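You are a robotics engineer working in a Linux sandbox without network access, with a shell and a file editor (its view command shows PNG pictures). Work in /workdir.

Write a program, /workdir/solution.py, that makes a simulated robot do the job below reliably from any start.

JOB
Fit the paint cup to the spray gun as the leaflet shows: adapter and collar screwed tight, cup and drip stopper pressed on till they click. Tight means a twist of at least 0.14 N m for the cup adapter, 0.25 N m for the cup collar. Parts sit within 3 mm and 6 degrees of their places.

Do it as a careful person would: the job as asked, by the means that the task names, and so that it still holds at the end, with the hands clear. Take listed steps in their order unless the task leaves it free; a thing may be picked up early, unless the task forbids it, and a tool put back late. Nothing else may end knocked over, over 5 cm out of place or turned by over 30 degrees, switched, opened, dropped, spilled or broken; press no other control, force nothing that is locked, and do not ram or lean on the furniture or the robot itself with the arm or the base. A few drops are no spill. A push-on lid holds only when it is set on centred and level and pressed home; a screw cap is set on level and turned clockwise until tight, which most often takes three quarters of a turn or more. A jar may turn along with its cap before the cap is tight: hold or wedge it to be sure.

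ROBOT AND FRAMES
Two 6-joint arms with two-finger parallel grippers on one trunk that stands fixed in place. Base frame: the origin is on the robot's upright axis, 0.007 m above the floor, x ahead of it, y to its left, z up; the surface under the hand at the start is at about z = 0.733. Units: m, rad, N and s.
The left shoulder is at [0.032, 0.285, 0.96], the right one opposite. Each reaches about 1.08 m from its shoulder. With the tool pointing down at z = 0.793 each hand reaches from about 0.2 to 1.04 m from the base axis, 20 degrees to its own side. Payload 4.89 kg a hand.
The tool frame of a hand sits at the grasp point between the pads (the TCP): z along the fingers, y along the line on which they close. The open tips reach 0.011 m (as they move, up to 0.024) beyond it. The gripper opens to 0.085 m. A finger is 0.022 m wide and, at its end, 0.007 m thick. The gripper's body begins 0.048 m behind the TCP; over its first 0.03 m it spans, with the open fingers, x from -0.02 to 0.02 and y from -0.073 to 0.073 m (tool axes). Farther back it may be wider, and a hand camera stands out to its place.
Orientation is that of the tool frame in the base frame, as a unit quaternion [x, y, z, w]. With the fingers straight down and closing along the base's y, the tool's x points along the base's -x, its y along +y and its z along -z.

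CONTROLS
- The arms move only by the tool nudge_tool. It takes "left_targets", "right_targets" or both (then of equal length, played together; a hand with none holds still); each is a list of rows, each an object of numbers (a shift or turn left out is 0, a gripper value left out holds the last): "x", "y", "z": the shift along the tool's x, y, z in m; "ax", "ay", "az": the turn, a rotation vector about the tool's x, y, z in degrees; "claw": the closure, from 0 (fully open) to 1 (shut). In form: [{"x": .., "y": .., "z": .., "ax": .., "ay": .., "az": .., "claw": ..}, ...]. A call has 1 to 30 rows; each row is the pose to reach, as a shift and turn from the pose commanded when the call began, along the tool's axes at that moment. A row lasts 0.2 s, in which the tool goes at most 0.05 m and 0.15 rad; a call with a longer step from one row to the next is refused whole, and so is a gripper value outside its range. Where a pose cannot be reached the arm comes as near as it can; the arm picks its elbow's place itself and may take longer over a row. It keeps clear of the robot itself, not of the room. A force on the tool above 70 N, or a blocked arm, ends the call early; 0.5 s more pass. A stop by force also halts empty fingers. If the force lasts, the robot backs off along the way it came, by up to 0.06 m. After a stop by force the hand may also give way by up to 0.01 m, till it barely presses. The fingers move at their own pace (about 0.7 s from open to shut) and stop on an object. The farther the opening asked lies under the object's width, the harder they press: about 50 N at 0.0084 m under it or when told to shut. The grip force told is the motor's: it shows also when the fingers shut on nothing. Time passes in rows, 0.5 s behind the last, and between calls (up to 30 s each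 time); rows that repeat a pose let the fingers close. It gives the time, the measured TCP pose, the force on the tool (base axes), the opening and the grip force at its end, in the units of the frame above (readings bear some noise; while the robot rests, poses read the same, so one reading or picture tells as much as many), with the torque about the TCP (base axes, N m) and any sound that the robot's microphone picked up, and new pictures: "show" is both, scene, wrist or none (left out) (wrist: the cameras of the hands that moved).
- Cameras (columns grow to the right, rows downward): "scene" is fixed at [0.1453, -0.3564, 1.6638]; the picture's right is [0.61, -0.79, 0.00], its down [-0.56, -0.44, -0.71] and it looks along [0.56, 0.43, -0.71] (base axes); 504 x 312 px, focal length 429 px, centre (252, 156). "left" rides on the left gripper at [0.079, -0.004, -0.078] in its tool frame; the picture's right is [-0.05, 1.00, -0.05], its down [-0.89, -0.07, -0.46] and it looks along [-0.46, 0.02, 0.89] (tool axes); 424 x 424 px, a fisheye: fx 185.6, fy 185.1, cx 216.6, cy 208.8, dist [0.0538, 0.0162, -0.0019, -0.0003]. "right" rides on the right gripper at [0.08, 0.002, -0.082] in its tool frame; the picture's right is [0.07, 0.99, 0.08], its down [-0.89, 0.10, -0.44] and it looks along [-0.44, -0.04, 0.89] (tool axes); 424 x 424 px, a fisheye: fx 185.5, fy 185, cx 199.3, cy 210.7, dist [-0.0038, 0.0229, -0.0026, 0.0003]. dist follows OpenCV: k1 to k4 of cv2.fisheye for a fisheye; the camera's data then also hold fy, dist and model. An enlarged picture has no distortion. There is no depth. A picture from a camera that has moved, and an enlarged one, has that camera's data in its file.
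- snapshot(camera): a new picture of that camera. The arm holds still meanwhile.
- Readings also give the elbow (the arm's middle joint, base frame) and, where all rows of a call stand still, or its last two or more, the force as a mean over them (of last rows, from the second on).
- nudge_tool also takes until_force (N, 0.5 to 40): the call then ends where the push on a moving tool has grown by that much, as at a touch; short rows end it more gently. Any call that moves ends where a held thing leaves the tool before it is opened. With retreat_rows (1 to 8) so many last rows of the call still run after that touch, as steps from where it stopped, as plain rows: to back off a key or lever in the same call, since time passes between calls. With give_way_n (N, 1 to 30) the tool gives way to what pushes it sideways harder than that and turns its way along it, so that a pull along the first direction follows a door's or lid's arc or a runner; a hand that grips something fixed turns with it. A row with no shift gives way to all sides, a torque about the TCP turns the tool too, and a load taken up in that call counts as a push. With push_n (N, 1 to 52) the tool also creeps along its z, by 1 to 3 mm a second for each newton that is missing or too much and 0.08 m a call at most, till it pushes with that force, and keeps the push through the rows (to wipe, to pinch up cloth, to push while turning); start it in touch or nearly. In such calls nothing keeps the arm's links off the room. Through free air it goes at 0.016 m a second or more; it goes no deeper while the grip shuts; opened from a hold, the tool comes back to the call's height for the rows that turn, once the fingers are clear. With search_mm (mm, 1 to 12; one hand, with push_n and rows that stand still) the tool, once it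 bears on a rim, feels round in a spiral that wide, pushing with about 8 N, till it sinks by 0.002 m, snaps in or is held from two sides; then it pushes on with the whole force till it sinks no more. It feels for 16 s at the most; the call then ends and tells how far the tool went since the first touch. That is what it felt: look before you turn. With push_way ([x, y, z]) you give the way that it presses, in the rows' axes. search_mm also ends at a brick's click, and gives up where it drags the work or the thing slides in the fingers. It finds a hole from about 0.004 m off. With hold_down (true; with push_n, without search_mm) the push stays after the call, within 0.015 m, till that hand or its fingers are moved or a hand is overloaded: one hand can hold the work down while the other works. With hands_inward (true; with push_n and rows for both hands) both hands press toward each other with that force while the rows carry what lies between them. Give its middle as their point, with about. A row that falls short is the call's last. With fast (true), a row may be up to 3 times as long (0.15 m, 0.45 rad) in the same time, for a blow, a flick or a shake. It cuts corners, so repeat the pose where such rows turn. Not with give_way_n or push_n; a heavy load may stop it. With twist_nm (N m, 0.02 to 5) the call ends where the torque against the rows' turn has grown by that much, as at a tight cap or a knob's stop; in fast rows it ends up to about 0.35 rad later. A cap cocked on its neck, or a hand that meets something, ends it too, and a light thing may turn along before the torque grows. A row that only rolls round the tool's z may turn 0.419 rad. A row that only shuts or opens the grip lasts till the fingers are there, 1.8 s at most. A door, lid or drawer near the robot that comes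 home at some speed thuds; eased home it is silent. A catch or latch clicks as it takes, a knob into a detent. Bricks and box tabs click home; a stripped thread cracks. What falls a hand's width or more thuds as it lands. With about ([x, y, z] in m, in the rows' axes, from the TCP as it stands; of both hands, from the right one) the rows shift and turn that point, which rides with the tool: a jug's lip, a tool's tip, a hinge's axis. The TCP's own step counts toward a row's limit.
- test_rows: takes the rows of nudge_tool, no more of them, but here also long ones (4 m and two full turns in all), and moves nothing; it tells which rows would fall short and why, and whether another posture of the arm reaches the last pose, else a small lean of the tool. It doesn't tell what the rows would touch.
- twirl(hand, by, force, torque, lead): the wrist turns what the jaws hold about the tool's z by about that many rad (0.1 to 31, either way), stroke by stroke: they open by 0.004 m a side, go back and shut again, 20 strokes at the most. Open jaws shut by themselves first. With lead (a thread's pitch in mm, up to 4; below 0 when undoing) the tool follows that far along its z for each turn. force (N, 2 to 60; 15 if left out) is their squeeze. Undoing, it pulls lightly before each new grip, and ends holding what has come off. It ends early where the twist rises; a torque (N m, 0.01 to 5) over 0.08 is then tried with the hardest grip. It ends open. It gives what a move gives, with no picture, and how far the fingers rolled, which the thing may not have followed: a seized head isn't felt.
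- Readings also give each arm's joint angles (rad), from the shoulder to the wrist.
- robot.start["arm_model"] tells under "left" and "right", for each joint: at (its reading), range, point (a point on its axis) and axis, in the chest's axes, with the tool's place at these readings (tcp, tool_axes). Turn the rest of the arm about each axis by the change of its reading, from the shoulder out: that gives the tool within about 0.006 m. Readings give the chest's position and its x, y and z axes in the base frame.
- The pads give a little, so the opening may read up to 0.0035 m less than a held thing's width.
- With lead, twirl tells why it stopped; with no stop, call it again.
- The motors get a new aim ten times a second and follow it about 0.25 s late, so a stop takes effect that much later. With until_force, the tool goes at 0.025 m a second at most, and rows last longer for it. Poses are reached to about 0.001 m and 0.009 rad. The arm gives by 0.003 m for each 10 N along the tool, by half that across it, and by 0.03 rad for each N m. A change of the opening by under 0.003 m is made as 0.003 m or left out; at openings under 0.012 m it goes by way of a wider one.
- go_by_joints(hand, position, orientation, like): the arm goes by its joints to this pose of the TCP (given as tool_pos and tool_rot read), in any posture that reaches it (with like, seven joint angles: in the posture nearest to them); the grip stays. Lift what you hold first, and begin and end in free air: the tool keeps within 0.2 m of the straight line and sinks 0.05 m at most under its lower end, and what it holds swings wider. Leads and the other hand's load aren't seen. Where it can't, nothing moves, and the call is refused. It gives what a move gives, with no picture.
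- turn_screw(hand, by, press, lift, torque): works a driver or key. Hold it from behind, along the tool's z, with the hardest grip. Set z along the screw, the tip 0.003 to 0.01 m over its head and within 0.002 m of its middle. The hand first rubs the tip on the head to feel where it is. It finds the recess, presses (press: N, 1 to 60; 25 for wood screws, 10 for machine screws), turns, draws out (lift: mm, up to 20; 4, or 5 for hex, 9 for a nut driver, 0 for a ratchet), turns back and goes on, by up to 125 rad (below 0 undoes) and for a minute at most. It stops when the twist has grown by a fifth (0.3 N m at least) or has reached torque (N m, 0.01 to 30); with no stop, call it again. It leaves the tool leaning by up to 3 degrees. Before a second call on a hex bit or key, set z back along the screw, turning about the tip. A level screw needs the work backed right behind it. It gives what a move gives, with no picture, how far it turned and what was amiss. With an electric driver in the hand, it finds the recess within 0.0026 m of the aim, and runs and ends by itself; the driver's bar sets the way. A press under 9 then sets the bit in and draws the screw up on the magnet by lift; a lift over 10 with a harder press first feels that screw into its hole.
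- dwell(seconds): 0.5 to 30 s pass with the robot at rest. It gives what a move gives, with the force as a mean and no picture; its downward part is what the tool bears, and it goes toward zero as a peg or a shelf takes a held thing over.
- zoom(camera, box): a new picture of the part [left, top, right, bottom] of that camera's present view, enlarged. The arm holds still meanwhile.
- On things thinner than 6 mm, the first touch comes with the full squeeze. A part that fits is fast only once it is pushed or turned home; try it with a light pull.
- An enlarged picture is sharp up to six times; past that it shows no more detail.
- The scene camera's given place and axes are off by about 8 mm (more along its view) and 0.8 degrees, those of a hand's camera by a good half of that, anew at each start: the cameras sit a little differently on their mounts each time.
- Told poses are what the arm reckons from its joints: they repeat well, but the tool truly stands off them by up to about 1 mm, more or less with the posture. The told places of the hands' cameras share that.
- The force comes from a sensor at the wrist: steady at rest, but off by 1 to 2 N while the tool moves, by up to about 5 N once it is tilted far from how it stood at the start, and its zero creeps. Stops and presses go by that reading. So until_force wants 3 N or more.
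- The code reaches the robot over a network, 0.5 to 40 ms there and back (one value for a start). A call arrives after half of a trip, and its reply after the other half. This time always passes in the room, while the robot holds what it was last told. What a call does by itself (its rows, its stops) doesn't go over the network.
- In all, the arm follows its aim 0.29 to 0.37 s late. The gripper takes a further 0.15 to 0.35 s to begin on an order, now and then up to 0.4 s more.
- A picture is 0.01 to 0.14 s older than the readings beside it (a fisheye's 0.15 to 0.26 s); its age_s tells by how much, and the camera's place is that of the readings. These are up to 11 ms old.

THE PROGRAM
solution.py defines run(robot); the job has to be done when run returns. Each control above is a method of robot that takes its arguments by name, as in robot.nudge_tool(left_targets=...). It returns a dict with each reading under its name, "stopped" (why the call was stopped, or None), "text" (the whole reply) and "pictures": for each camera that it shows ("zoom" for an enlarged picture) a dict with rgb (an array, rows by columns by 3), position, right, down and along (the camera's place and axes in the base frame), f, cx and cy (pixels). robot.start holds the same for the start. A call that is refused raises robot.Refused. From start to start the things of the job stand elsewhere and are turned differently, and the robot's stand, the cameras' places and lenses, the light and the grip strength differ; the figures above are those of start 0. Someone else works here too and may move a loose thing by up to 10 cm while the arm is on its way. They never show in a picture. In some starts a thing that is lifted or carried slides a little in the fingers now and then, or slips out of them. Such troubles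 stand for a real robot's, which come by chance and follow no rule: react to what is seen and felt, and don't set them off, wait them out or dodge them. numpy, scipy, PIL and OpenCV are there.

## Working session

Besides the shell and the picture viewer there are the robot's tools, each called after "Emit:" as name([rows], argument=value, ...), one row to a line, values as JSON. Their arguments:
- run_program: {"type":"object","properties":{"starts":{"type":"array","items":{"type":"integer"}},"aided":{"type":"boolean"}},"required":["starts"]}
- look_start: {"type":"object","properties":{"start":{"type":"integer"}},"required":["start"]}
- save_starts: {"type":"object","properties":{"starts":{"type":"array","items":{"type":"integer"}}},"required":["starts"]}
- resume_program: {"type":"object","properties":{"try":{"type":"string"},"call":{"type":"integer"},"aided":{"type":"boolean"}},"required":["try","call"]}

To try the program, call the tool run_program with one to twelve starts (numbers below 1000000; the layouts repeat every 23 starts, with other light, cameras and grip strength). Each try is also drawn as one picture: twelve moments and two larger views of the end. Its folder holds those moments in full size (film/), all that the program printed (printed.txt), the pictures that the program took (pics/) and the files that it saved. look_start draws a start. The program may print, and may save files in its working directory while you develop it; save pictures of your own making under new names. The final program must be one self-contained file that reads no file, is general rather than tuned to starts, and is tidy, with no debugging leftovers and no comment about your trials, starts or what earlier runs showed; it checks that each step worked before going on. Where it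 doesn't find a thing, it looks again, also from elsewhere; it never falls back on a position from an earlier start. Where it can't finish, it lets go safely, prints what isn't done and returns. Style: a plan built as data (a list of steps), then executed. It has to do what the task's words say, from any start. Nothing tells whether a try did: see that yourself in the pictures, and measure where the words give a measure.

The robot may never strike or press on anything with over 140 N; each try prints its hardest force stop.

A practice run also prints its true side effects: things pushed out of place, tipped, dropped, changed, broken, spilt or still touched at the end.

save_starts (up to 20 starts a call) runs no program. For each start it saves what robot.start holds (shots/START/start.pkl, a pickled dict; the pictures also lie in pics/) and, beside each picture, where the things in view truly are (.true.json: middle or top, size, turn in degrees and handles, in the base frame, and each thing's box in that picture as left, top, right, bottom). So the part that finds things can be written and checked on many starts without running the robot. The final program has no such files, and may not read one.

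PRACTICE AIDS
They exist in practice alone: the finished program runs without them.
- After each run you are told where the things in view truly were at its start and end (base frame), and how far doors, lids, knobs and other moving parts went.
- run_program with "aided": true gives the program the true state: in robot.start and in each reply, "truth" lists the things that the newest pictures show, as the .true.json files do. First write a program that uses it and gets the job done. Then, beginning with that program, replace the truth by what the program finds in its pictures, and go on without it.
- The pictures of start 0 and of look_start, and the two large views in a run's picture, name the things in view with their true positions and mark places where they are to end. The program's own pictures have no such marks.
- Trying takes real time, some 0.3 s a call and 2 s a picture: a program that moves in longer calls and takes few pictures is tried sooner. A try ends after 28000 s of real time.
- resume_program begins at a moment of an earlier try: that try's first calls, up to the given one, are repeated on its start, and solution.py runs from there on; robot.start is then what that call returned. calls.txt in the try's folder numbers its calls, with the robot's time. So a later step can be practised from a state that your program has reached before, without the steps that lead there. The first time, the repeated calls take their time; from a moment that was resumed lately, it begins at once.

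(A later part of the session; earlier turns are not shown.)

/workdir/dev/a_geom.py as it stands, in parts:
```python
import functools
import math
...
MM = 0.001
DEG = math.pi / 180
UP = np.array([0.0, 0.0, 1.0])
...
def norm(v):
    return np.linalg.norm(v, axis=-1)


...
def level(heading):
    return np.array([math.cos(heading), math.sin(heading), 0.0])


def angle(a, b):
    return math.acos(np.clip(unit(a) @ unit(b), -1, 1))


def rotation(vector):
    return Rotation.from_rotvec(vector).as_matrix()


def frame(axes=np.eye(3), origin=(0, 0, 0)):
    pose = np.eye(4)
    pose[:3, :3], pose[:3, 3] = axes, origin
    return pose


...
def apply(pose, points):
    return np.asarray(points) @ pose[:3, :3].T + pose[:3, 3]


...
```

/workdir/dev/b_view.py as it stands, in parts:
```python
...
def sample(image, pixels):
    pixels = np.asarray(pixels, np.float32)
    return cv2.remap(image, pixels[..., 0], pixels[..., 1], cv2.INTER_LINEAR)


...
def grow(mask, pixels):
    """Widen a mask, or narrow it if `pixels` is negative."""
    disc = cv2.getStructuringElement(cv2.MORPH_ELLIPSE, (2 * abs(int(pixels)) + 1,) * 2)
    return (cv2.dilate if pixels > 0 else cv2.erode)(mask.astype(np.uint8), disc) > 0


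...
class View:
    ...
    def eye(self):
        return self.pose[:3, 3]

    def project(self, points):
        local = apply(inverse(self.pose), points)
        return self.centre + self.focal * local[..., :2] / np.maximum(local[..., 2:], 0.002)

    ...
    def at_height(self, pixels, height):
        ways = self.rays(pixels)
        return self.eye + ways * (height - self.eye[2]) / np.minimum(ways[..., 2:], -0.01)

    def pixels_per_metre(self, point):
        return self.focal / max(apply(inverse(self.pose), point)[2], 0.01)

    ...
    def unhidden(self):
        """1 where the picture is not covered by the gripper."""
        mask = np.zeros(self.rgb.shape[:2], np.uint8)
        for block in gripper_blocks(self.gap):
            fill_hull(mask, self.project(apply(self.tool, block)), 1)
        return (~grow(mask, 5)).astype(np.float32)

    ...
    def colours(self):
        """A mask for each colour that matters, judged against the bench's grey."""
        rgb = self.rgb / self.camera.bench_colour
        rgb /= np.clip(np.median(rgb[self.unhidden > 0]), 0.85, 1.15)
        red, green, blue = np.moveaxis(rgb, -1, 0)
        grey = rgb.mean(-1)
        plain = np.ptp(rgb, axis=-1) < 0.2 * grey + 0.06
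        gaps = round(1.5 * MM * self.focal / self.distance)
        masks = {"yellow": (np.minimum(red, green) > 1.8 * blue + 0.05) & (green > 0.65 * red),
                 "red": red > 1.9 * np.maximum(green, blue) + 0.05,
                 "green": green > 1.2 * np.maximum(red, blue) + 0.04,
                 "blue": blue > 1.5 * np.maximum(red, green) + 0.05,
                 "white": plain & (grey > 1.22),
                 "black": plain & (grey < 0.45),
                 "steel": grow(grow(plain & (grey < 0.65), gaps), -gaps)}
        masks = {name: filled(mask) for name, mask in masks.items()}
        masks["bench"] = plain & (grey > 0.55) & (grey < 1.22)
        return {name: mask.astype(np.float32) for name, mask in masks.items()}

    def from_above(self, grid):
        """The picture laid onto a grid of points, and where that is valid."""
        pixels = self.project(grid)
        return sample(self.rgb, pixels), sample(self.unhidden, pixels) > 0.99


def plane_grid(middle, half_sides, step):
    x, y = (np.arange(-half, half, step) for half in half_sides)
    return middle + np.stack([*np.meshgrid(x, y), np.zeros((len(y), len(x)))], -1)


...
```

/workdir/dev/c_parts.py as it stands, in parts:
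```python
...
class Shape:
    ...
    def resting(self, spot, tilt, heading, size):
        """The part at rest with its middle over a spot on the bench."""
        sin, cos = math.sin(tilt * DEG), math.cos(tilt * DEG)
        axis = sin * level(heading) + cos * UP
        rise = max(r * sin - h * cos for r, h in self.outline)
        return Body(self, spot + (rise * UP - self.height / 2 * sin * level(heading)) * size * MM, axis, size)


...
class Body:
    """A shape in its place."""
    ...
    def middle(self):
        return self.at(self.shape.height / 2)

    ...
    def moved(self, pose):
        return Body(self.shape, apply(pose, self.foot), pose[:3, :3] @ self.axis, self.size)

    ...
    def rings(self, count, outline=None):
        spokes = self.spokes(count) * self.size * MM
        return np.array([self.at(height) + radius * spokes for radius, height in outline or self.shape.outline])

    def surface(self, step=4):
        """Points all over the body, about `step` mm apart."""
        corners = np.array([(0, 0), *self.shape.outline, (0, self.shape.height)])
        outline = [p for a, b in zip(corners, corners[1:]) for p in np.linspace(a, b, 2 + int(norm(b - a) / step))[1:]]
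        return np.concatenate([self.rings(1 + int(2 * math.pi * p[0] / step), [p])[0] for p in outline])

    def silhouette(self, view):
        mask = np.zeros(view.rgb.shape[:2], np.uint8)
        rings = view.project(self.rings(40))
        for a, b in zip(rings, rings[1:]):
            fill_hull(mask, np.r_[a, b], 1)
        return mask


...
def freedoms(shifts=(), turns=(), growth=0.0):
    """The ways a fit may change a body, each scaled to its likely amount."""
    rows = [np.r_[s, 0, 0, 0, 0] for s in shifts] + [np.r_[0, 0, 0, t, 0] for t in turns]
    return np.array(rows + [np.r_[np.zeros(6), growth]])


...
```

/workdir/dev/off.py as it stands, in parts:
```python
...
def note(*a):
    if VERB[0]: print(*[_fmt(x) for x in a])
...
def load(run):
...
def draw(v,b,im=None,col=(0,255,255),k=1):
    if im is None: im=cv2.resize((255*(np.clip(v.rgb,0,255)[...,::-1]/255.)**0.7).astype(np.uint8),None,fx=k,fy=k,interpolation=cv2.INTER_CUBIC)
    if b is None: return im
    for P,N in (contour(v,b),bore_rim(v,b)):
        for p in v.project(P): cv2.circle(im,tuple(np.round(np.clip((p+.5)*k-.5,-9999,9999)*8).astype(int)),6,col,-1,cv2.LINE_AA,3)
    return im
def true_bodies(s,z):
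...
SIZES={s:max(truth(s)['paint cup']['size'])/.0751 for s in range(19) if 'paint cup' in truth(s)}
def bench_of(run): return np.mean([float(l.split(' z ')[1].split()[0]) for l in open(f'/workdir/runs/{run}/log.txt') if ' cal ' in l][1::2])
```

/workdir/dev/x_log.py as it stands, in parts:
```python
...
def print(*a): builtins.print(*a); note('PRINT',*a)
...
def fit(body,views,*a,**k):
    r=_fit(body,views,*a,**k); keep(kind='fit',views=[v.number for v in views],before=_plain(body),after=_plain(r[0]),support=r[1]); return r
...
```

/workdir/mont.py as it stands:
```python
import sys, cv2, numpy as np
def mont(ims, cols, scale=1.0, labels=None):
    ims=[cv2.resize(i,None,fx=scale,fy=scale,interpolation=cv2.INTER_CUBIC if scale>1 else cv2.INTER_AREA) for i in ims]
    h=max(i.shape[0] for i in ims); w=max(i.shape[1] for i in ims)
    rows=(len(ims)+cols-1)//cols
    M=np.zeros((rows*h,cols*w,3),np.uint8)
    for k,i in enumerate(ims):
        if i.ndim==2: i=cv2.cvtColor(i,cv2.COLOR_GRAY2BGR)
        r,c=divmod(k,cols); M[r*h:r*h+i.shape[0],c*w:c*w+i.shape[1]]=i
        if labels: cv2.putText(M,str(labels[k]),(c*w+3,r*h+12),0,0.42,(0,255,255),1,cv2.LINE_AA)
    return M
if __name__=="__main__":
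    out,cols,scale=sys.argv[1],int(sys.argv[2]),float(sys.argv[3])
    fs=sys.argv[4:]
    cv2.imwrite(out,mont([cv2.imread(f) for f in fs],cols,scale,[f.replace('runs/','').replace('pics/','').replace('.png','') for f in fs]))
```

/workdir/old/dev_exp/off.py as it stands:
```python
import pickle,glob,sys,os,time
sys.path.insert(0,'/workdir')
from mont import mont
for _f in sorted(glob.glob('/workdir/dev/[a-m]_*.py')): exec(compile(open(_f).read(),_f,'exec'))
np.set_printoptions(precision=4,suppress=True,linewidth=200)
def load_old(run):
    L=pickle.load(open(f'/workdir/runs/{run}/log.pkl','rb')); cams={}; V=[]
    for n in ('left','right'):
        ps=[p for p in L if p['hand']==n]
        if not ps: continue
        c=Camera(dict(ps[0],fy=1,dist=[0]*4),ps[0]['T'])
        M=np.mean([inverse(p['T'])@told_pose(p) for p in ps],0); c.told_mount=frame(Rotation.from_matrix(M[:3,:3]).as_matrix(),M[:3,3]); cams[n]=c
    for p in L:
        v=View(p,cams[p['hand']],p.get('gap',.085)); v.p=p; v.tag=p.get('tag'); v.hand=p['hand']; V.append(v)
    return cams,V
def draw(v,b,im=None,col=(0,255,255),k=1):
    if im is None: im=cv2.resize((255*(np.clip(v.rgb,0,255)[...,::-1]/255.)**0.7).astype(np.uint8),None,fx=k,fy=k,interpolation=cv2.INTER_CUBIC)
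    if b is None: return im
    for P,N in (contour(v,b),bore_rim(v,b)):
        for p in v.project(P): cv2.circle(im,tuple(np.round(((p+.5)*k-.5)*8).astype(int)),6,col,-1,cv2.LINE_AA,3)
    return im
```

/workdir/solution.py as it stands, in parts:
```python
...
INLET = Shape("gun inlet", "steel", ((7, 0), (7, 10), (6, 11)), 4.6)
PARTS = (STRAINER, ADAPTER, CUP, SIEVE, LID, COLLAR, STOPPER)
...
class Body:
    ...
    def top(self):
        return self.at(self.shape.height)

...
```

View /workdir/tmp/a.png

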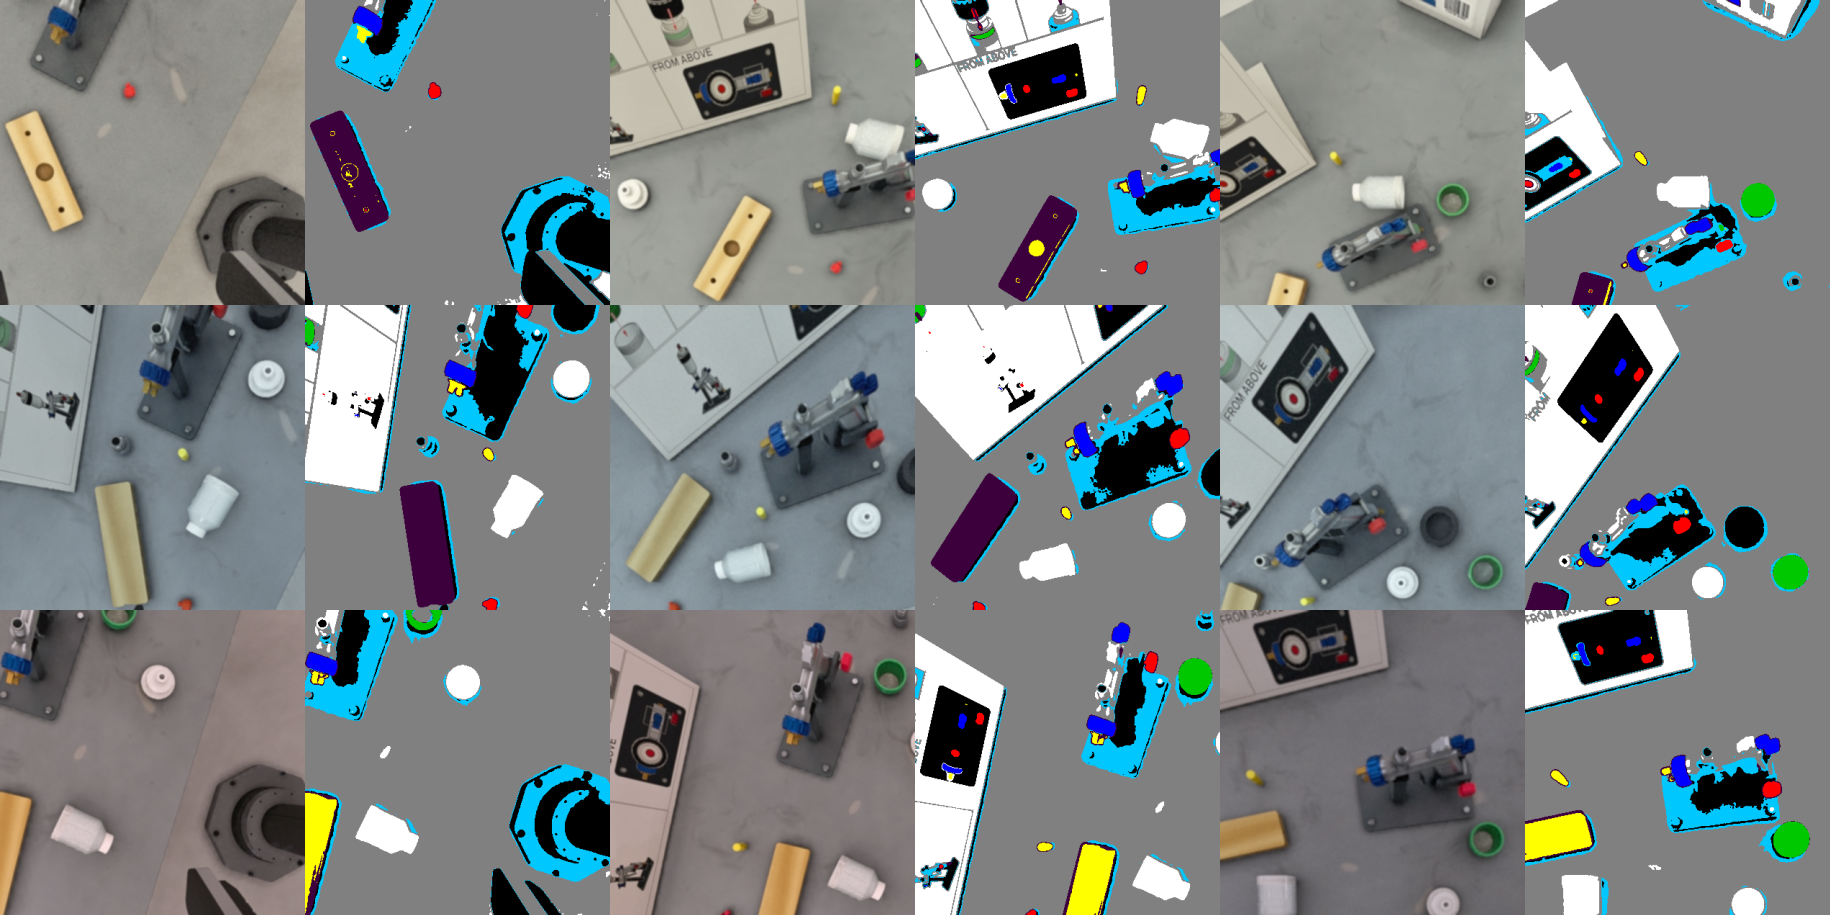

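```bash
cd /workdir && python - <<'E'
s=open('dev/b_view.py').read()
s=s.replace('''"green": green > 1.2 * np.maximum(red, blue) + 0.04,''','''"green": green > 1.2 * np.maximum(red, blue) + 0.015,''')
s=s.replace('''        gaps = round(1.5 * MM * self.focal / self.distance)
''','''        gaps = min(round(3 * MM * self.focal / self.distance), 20)
''')
s=s.replace('''"steel": grow(grow(plain & (grey < 0.65), gaps), -gaps)}''','''"steel": grow(grow(plain & ((grey < 0.62) | (grey > 1.4)), gaps), -gaps)}''')
open('dev/b_view.py','w').write(s)
E
cat > dev/f_find.py <<'E'


# ---------------------------------------------------------------- finding things

GUN_HEIGHT = 131  # of the inlet's top over the bench; places count from there, in mm: to the nozzle, its left, up
GUN_MARKS = (("blue", (26, 0, -35)), ("blue", (-67, 0, -8)), ("yellow", (48, 0, -33)), ("red", (-81, 27, -56)))
GUN_BLOCKS = ((10, 60, 18, -16), (-28, 10, 11, -15), (-85, -28, 12, 8), (-115, -40, 36, -35),
              (-112, 58, 47, -127))  # from, to, half the width, top


def surroundings(view, body):
    """The window of a view round a body, and each pixel's distance from the body's outline (NaN if hidden)."""
    inside, scale = body.silhouette(view), view.pixels_per_metre(body.middle)
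    (x, y, width, height), margin = cv2.boundingRect(inside), math.ceil(7 * MM * scale)
    window = np.s_[max(y - margin, 0):y + height + margin, max(x - margin, 0):x + width + margin]
    away = cv2.distanceTransform(1 - inside[window], cv2.DIST_L2, 3) / scale
    return window, np.where(view.unhidden[window], away, np.nan)


def likeness(body, views):
    """How well the body's colour fills its outline, with bare bench round it: near 1 if the part is there."""
    scores = []
    for view in views:
        if sample(view.unhidden, [view.project(body.rings(4)).reshape(-1, 2)]).mean() < 0.8:
            continue
        window, away = surroundings(view, body)
        own, bench = view.colours[body.shape.colour][window], view.colours["bench"][window]
        ring = (away > 1.5 * MM) & (away < 7 * MM)
        scores.append(own[away == 0].mean() - 0.7 * own[ring].mean() - 0.4 * (1 - bench[ring].mean()))
    return sum(scores) / (len(scores) + 0.2)


def patches(view, shape):
    """The pixels at which a patch of the part's colour, and of about its size, stands out from the bench."""
    shrink = max(1.0, math.sqrt(shape.radius * shape.height / 2) * MM * view.focal / view.distance / 6)
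    own, bench = (cv2.resize(view.colours[name] * view.unhidden, None, fx=1 / shrink, fy=1 / shrink,
                             interpolation=cv2.INTER_AREA) for name in (shape.colour, "bench"))
    contrast = cv2.GaussianBlur(own, (0, 0), 4) - cv2.GaussianBlur(own, (0, 0), 10)
    peaks = (contrast > 0.25) & (contrast == cv2.dilate(contrast, np.ones((9, 9))))
    return (np.argwhere(peaks & (cv2.blur(bench, (27, 27)) > 0.3))[:, ::-1] + 0.5) * shrink - 0.5


def centred(body, view):
    """The body shifted along the bench onto the patch of its colour."""
    window, away = surroundings(view, body)
    inside, patch = np.argwhere(away == 0), np.argwhere((away < 7 * MM) & (view.colours[body.shape.colour][window] > 0))
    if not (len(inside) and len(patch)):
        return body
    pixel = view.project(body.middle) + (patch.mean(0) - inside.mean(0))[::-1]
    return body.moved(frame(origin=view.at_height(pixel, body.middle[2]) - body.middle))


def sightings(shape, views, bench, size):
    """The ways in which the part may be resting on the bench, as (likeness, body), the best first."""
    found = []
    for view in views:
        for pixel, tilt in itertools.product(patches(view, shape), shape.tilts):
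            height = shape.resting(bench * UP, tilt, 0, size).middle[2]
            spot = np.r_[view.at_height(pixel, height)[:2], bench]
            bodies = [centred(shape.resting(spot, tilt, heading * DEG, size), view)
                      for heading in range(0, 360 if tilt % 180 else 1, 20)]
            best = max(bodies, key=lambda body: likeness(body, [view]))
            found.append((likeness(best, views), best))
    return sorted(found, key=lambda item: -item[0])


def colour_share(views, colour, points):
    """For each point, the share of the views in which it has the colour."""
    pixels = [view.project(points) for view in views]
    masks = [cv2.GaussianBlur(view.colours[colour], (0, 0), 4 * MM * view.focal / view.distance) for view in views]
    return sum(map(sample, masks, pixels)) / (1 + sum(map(sample, (view.unhidden for view in views), pixels)))


def find_gun(views, grid, size):
    """The gun's frame (at the inlet's top, x to the nozzle), by its coloured parts over a grid on the bench."""
    marks = np.array([place for _, place in GUN_MARKS]) * size * MM
    caps = grid + UP * (GUN_HEIGHT * size * MM + marks[0, 2])
    caps = caps.reshape(-1, 3)[np.argsort(colour_share(views, "blue", caps), axis=None)[-400:]]
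    turns = np.array([rotation(heading * DEG * UP) for heading in range(0, 360, 2)])
    inlets = caps[:, None] - turns @ marks[0]
    score = sum(colour_share(views, colour, inlets + turns @ mark) for (colour, _), mark in zip(GUN_MARKS, marks))
    cap, turn = np.unravel_index(np.argmax(score), score.shape)
    note('   gun', score.max(), inlets[cap, turn], 2 * turn)  #DBG
    return frame(turns[turn], inlets[cap, turn]) if score.max() > 1.2 else None


def find_inlet(views, near, size):
    """The gun's inlet near a point, by its dark bore in a bright rim. Gives it and the share of its edges seen."""
    tops = near + np.mgrid[-15:15, -15:15, -16:16:2].reshape(3, -1).T * MM
    spokes = np.array([level(turn * DEG) for turn in range(0, 360, 30)]) * INLET.bore * size * MM
    score = 0
    for view in views:
        grey = np.log(view.rgb.mean(-1) / view.camera.bench_colour.mean() + 0.15)
        bore, rim = (sample(grey, view.project(tops[:, None] + share * spokes)) for share in (0.6, 1.25))
        score += np.minimum(rim - bore, 1).mean(1)
    inlet = Body(INLET, tops[np.argmax(score)] - UP * INLET.height * size * MM, UP, size)
    return fit(inlet, views, freedoms(shifts=2 * MM * np.eye(3), growth=0.03), (MM, 0.6 * MM, 0.4 * MM))


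def columns(tops, bench, step):
    """Points that fill the space from the bench up to each of the tops."""
    points = (tops[:, None] - UP * np.arange(0, 0.3, step)[:, None]).reshape(-1, 3)
    return points[points[:, 2] > bench]


def gun_points(gun, bench, size):
    tops = [(u, v, top) for first, last, half, top in GUN_BLOCKS
            for u in np.linspace(first, last, (last - first) // 4) for v in np.linspace(-half, half, half // 2 + 1)]
    return columns(apply(gun, np.array(tops) * size * MM), bench, 6 * MM)


def find_clutter(views, grid, known):
    """Points that fill whatever else stands on the bench. What is broad is taken to be tall."""
    bare, strange = np.zeros((2, *grid.shape[:2]), bool)
    for view in views:
        pixels = view.project(grid)
        seen, bench = sample(view.unhidden, pixels) > 0.99, sample(view.colours["bench"], pixels) > 0.5
        ways = known - view.eye
        shadows = cKDTree(view.eye + ways * (grid[0, 0, 2] - view.eye[2]) / np.minimum(ways[:, 2:], -0.01))
        bare |= grow(grow(seen & bench, -1), 1)
        strange |= seen & ~bench & np.isinf(shadows.query(grid, distance_upper_bound=0.012)[0])
    beyond_front_edge = np.cumsum(bare, axis=1) > 3
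    things = grow(grow(strange & ~bare & beyond_front_edge, -1), 1)
    tall = grow(grow(grow(things, 2), -9), 7) & (grid[..., 0] > known[:, 0].min())
    tops = grid + UP * np.where(tall, 0.27, 0.055)[..., None]
    return columns(tops[::2, ::2][grow(things | tall, 1)[::2, ::2]], grid[0, 0, 2], 0.015)
E
sed -i 's/^import functools/import functools\nimport itertools/' dev/a_geom.py
cat > tmp/t.py <<'E'
exec(open('dev/off.py').read())
ims=[]; gims=[]
for s in (1,2,3,4,5,6,8,9,10,12,14,16):
    cams,V,F=load(f'024_start{s}'); z=bench_of(f'024_start{s}'); B=true_bodies(s,z)
    S=[v for v in V if v.tag=='survey']; t=time.time(); out=[]
    grid=plane_grid(np.array([.9,np.mean([v.point[1] for v in S]),z]),(.42,.75),.005)
    g=find_gun(S,grid,1.0)
    I,sup=find_inlet([v for v in S if 30<v.project(g[:3,3]).min() and v.project(g[:3,3]).max()<390],g[:3,3],1.0)
    k=(I.top[2]-z)/.131
    print(s,'%.3f'%SIZES.get(s,0),'inlet',I.top,(I.top-g[:3,3])*1000,'%.2f size %.3f h %.3f'%(sup,I.size,k))
    g[:3,3]=I.top; known=[gun_points(g,z,k)]
    for sh in PARTS:
        R=sightings(sh,S,z,k)
        if not R: out.append(f'{sh.name.split()[1][:4]} NONE'); continue
        sc,b=R[0]; nxt=[r[0] for r in R if norm(r[1].middle-b.middle)>0.03]+[0]; known.append(b.surface())
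        e=f'{norm(b.middle-B[sh].middle)*1000:.0f}mm {angle(b.axis,B[sh].axis)/DEG:.0f}d' if sh in B else '?'
        out.append(f'{sh.name.split()[1][:4]} {sc:.2f}/{nxt[0]:.2f} {e}')
    print('   ',' | '.join(out),round(time.time()-t,1))
    C=find_clutter(S,grid,np.concatenate(known))
    fine=plane_grid(grid.mean((0,1))+[.0025,.0025,0],(.42,.75),.0025); M=[v.from_above(fine) for v in S]
    im=(sum(m[0]*m[1][...,None] for m in M)/(sum(m[1] for m in M)[...,None]+1e-6))[...,::-1].astype(np.uint8).copy()
    for p in C[np.argsort(C[:,2])]: cv2.circle(im,tuple(np.round((p-fine[0,0])[:2]/.0025).astype(int)),1,(0,0,255) if p[2]>z+.1 else (0,255,0),-1)
    ims.append(im)
cv2.imwrite('tmp/a.png',mont(ims,6,0.85))
E
python tmp/t.py
```

```text
1 1.025 inlet [ 0.8197 -0.2316  0.8789] [1.0059 0.1293 4.3607] 0.49 size 0.980 h 1.033
    stra 0.76/0.06 2mm 0d | adap 0.65/0.62 909mm 90d | cup 0.75/0.42 1mm 170d | siev 0.88/0.00 1mm 0d | lid 0.82/0.41 2mm 0d | coll 0.85/0.26 1mm 0d | stop 0.81/0.11 1mm 179d 4.7
2 0.985 inlet [0.9031 0.1552 0.861 ] [ 0.9706 -0.6797 -1.3507] 0.47 size 0.976 h 0.990
    stra 0.78/-0.00 ? | adap 0.75/0.41 4mm 0d | cup 0.85/0.61 1mm 2d | siev 0.88/0.08 1mm 0d | lid 0.89/0.52 1mm 0d | coll 0.88/0.08 1mm 0d | stop 0.87/0.00 2mm 90d 4.5
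3 1.012 inlet [ 0.8692 -0.1824  0.8619] [0.4434 1.9379 0.2767] 0.60 size 0.980 h 1.002
    stra 0.71/0.00 0mm 0d | adap 0.79/0.45 3mm 0d | cup 0.78/0.57 1mm 4d | siev 0.82/0.00 2mm 0d | lid 0.79/0.46 1mm 0d | coll 0.91/0.33 1mm 0d | stop 0.82/-0.02 2mm 90d 4.8
4 0.999 inlet [ 0.8034 -0.243   0.863 ] [-0.2792 -0.5709  0.0347] 0.41 size 0.963 h 1.000
    stra 0.72/-0.05 1mm 0d | adap 0.79/0.52 2mm 0d | cup 0.77/0.49 2mm 174d | siev 0.87/0.00 1mm 0d | lid 0.85/0.56 1mm 0d | coll 0.90/0.30 2mm 0d | stop 0.79/-0.17 2mm 90d 5.4
5 0.972 inlet [ 0.8719 -0.11    0.8753] [ 2.8452 -2.4595 -3.9878] 0.54 size 0.979 h 0.970
    stra 0.72/-0.04 1mm 0d | adap 0.60/0.44 4mm 0d | cup 0.89/0.57 1mm 2d | siev 0.88/0.00 1mm 0d | lid 0.92/0.40 1mm 0d | coll 0.90/0.27 1mm 0d | stop 0.87/0.00 ? 5.5
6 1.052 inlet [0.8518 0.1872 0.8733] [-2.745   4.7729  6.2212] 0.57 size 0.997 h 1.047
    stra 0.80/-0.05 1mm 0d | adap 0.74/0.37 2mm 0d | cup 0.77/0.69 1mm 8d | siev 0.70/0.00 1mm 0d | lid 0.89/0.40 0mm 0d | coll 0.91/0.09 2mm 0d | stop 0.84/0.10 0mm 175d 5.1
8 1.025 inlet [ 0.8548 -0.0902  0.871 ] [1.6056 2.6004 2.317 ] 0.56 size 0.985 h 1.018
    stra 0.61/0.00 0mm 0d | adap 0.66/0.53 3mm 0d | cup 0.85/0.62 2mm 3d | siev 0.87/0.55 1mm 0d | lid 0.87/0.39 1mm 0d | coll 0.84/0.55 2mm 0d | stop 0.77/0.11 2mm 90d 4.6
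9 0.959 inlet [0.8374 0.0312 0.8587] [ 1.5143 -2.447  -6.0257] 0.44 size 0.968 h 0.954
    stra 0.79/-0.06 1mm 0d | adap 0.78/0.39 1mm 0d | cup 0.80/0.56 0mm 173d | siev 0.87/0.00 1mm 0d | lid 0.88/0.58 1mm 0d | coll 0.90/0.53 1mm 0d | stop 0.76/0.02 2mm 90d 4.4
10 1.079 inlet [ 0.8951 -0.3122  0.8786] [-3.5745  5.8864  9.7875] 0.53 size 0.990 h 1.075
    stra 0.78/-0.02 ? | adap 0.62/0.51 4mm 0d | cup 0.78/0.54 1mm 9d | siev 0.90/0.36 1mm 0d | lid 0.90/0.47 0mm 0d | coll 0.87/0.22 1mm 0d | stop 0.82/0.00 1mm 177d 5.5
12 1.065 inlet [ 0.8795 -0.0569  0.8798] [-1.4239 -0.2284  7.7483] 0.55 size 0.992 h 1.059
    stra 0.84/0.04 1mm 0d | adap 0.64/0.48 5mm 0d | cup 0.79/0.58 1mm 8d | siev 0.82/0.00 1mm 0d | lid 0.91/0.41 1mm 0d | coll 0.86/0.46 2mm 0d | stop 0.77/-0.00 0mm 178d 5.2
14 1.052 inlet [0.7941 0.2965 0.8826] [-2.1686  1.6889  4.6113] 0.50 size 1.003 h 1.035
    stra 0.83/0.00 1mm 0d | adap 0.79/0.57 1mm 0d | cup 0.55/0.46 9mm 19d | siev 0.85/0.00 1mm 0d | lid 0.83/0.45 1mm 0d | coll 0.92/0.29 1mm 0d | stop 0.86/-0.09 1mm 170d 6.5
16 1.012 inlet [0.8576 0.0883 0.8779] [-0.0967  2.3494  0.3867] 0.48 size 0.986 h 1.003
    stra 0.68/0.10 1mm 0d | adap 0.74/0.42 4mm 0d | cup 0.82/0.41 1mm 175d | siev 0.84/0.00 2mm 0d | lid 0.80/0.48 2mm 0d | coll 0.91/0.46 3mm 0d | stop 0.85/0.00 2mm 178d 5.6
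```

View /workdir/tmp/a.png

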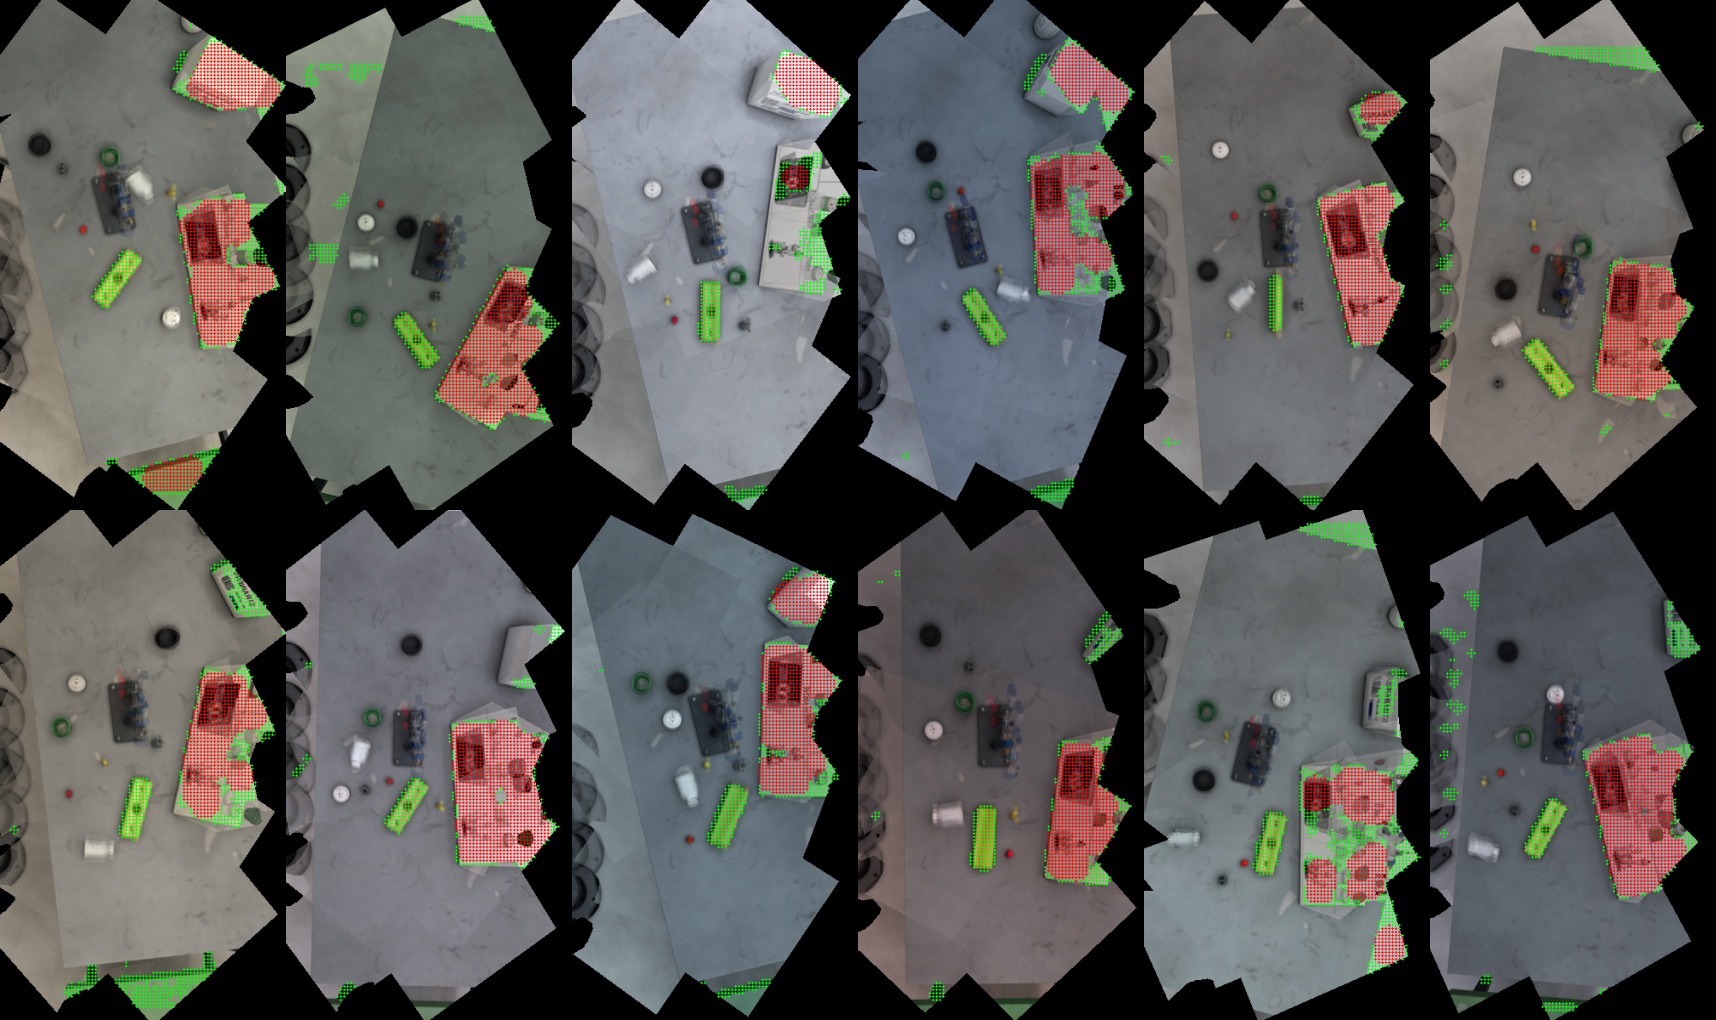

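```bash
cd /workdir && cat > tmp/t2.py <<'E'
exec(open('dev/off.py').read())
ims=[]
for s,idx in ((3,(1,7,9)),(14,(1,7,2)),(2,(0,6,9)),(9,(1,7,9))):
    cams,V,F=load(f'024_start{s}'); S=[v for v in V if v.tag=='survey']
    for i in idx:
        v=S[i]; g=(v.rgb/v.camera.bench_colour).mean(-1); lv=np.percentile(g[(g>.8)&(v.unhidden>0)],30)
        print(s,i,round(np.median(g),2),round(lv,2))
        ims+=[cv2.applyColorMap(np.clip((np.round(g/lv*20)/20-0.8)/0.6*255,0,255).astype(np.uint8),cv2.COLORMAP_JET)]
for s in (3,14,2):
    cams,V,F=load(f'024_start{s}'); S=[v for v in V if v.tag=='survey']; z=bench_of(f'024_start{s}')
    grid=plane_grid(np.array([.9,np.mean([v.point[1] for v in S]),z]),(.42,.75),.005); k=SIZES[s]
    g=find_gun(S,grid,k); W=[v for v in S if 60<v.project(g[:3,3]).min() and v.project(g[:3,3]).max()<360]
    I,sup=find_inlet(W,g[:3,3],k); g[:3,3]=I.top
    for v in (W[0],W[-1]):
        im=draw(v,None,k=2)
        for a,b,h,t in GUN_BLOCKS: cv2.polylines(im,[np.round(2*v.project(apply(g,np.array([(a,-h,t),(a,h,t),(b,h,t),(b,-h,t)])*k*MM))).astype(np.int32)],True,(0,255,255),1)
        for c,p in GUN_MARKS: cv2.circle(im,tuple(np.round(2*v.project(apply(g,np.array(p)*k*MM))).astype(int)),3,(255,255,255),-1)
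        c=np.clip(np.round(2*v.project(apply(g,[-.03,0,-.05]))).astype(int),212,848-212); ims.append(im[c[1]-212:c[1]+212,c[0]-212:c[0]+212])
cv2.imwrite('tmp/a.png',mont(ims,6,0.72))
E
python tmp/t2.py
```

```text
3 1 1.0 0.98
3 7 0.99 0.97
3 9 1.0 0.99
14 1 0.97 0.96
14 7 1.14 1.09
14 2 1.07 1.05
2 0 0.95 0.95
2 6 0.89 0.89
2 9 1.05 1.03
9 1 0.95 0.93
9 7 1.0 0.97
9 9 1.01 0.99
```

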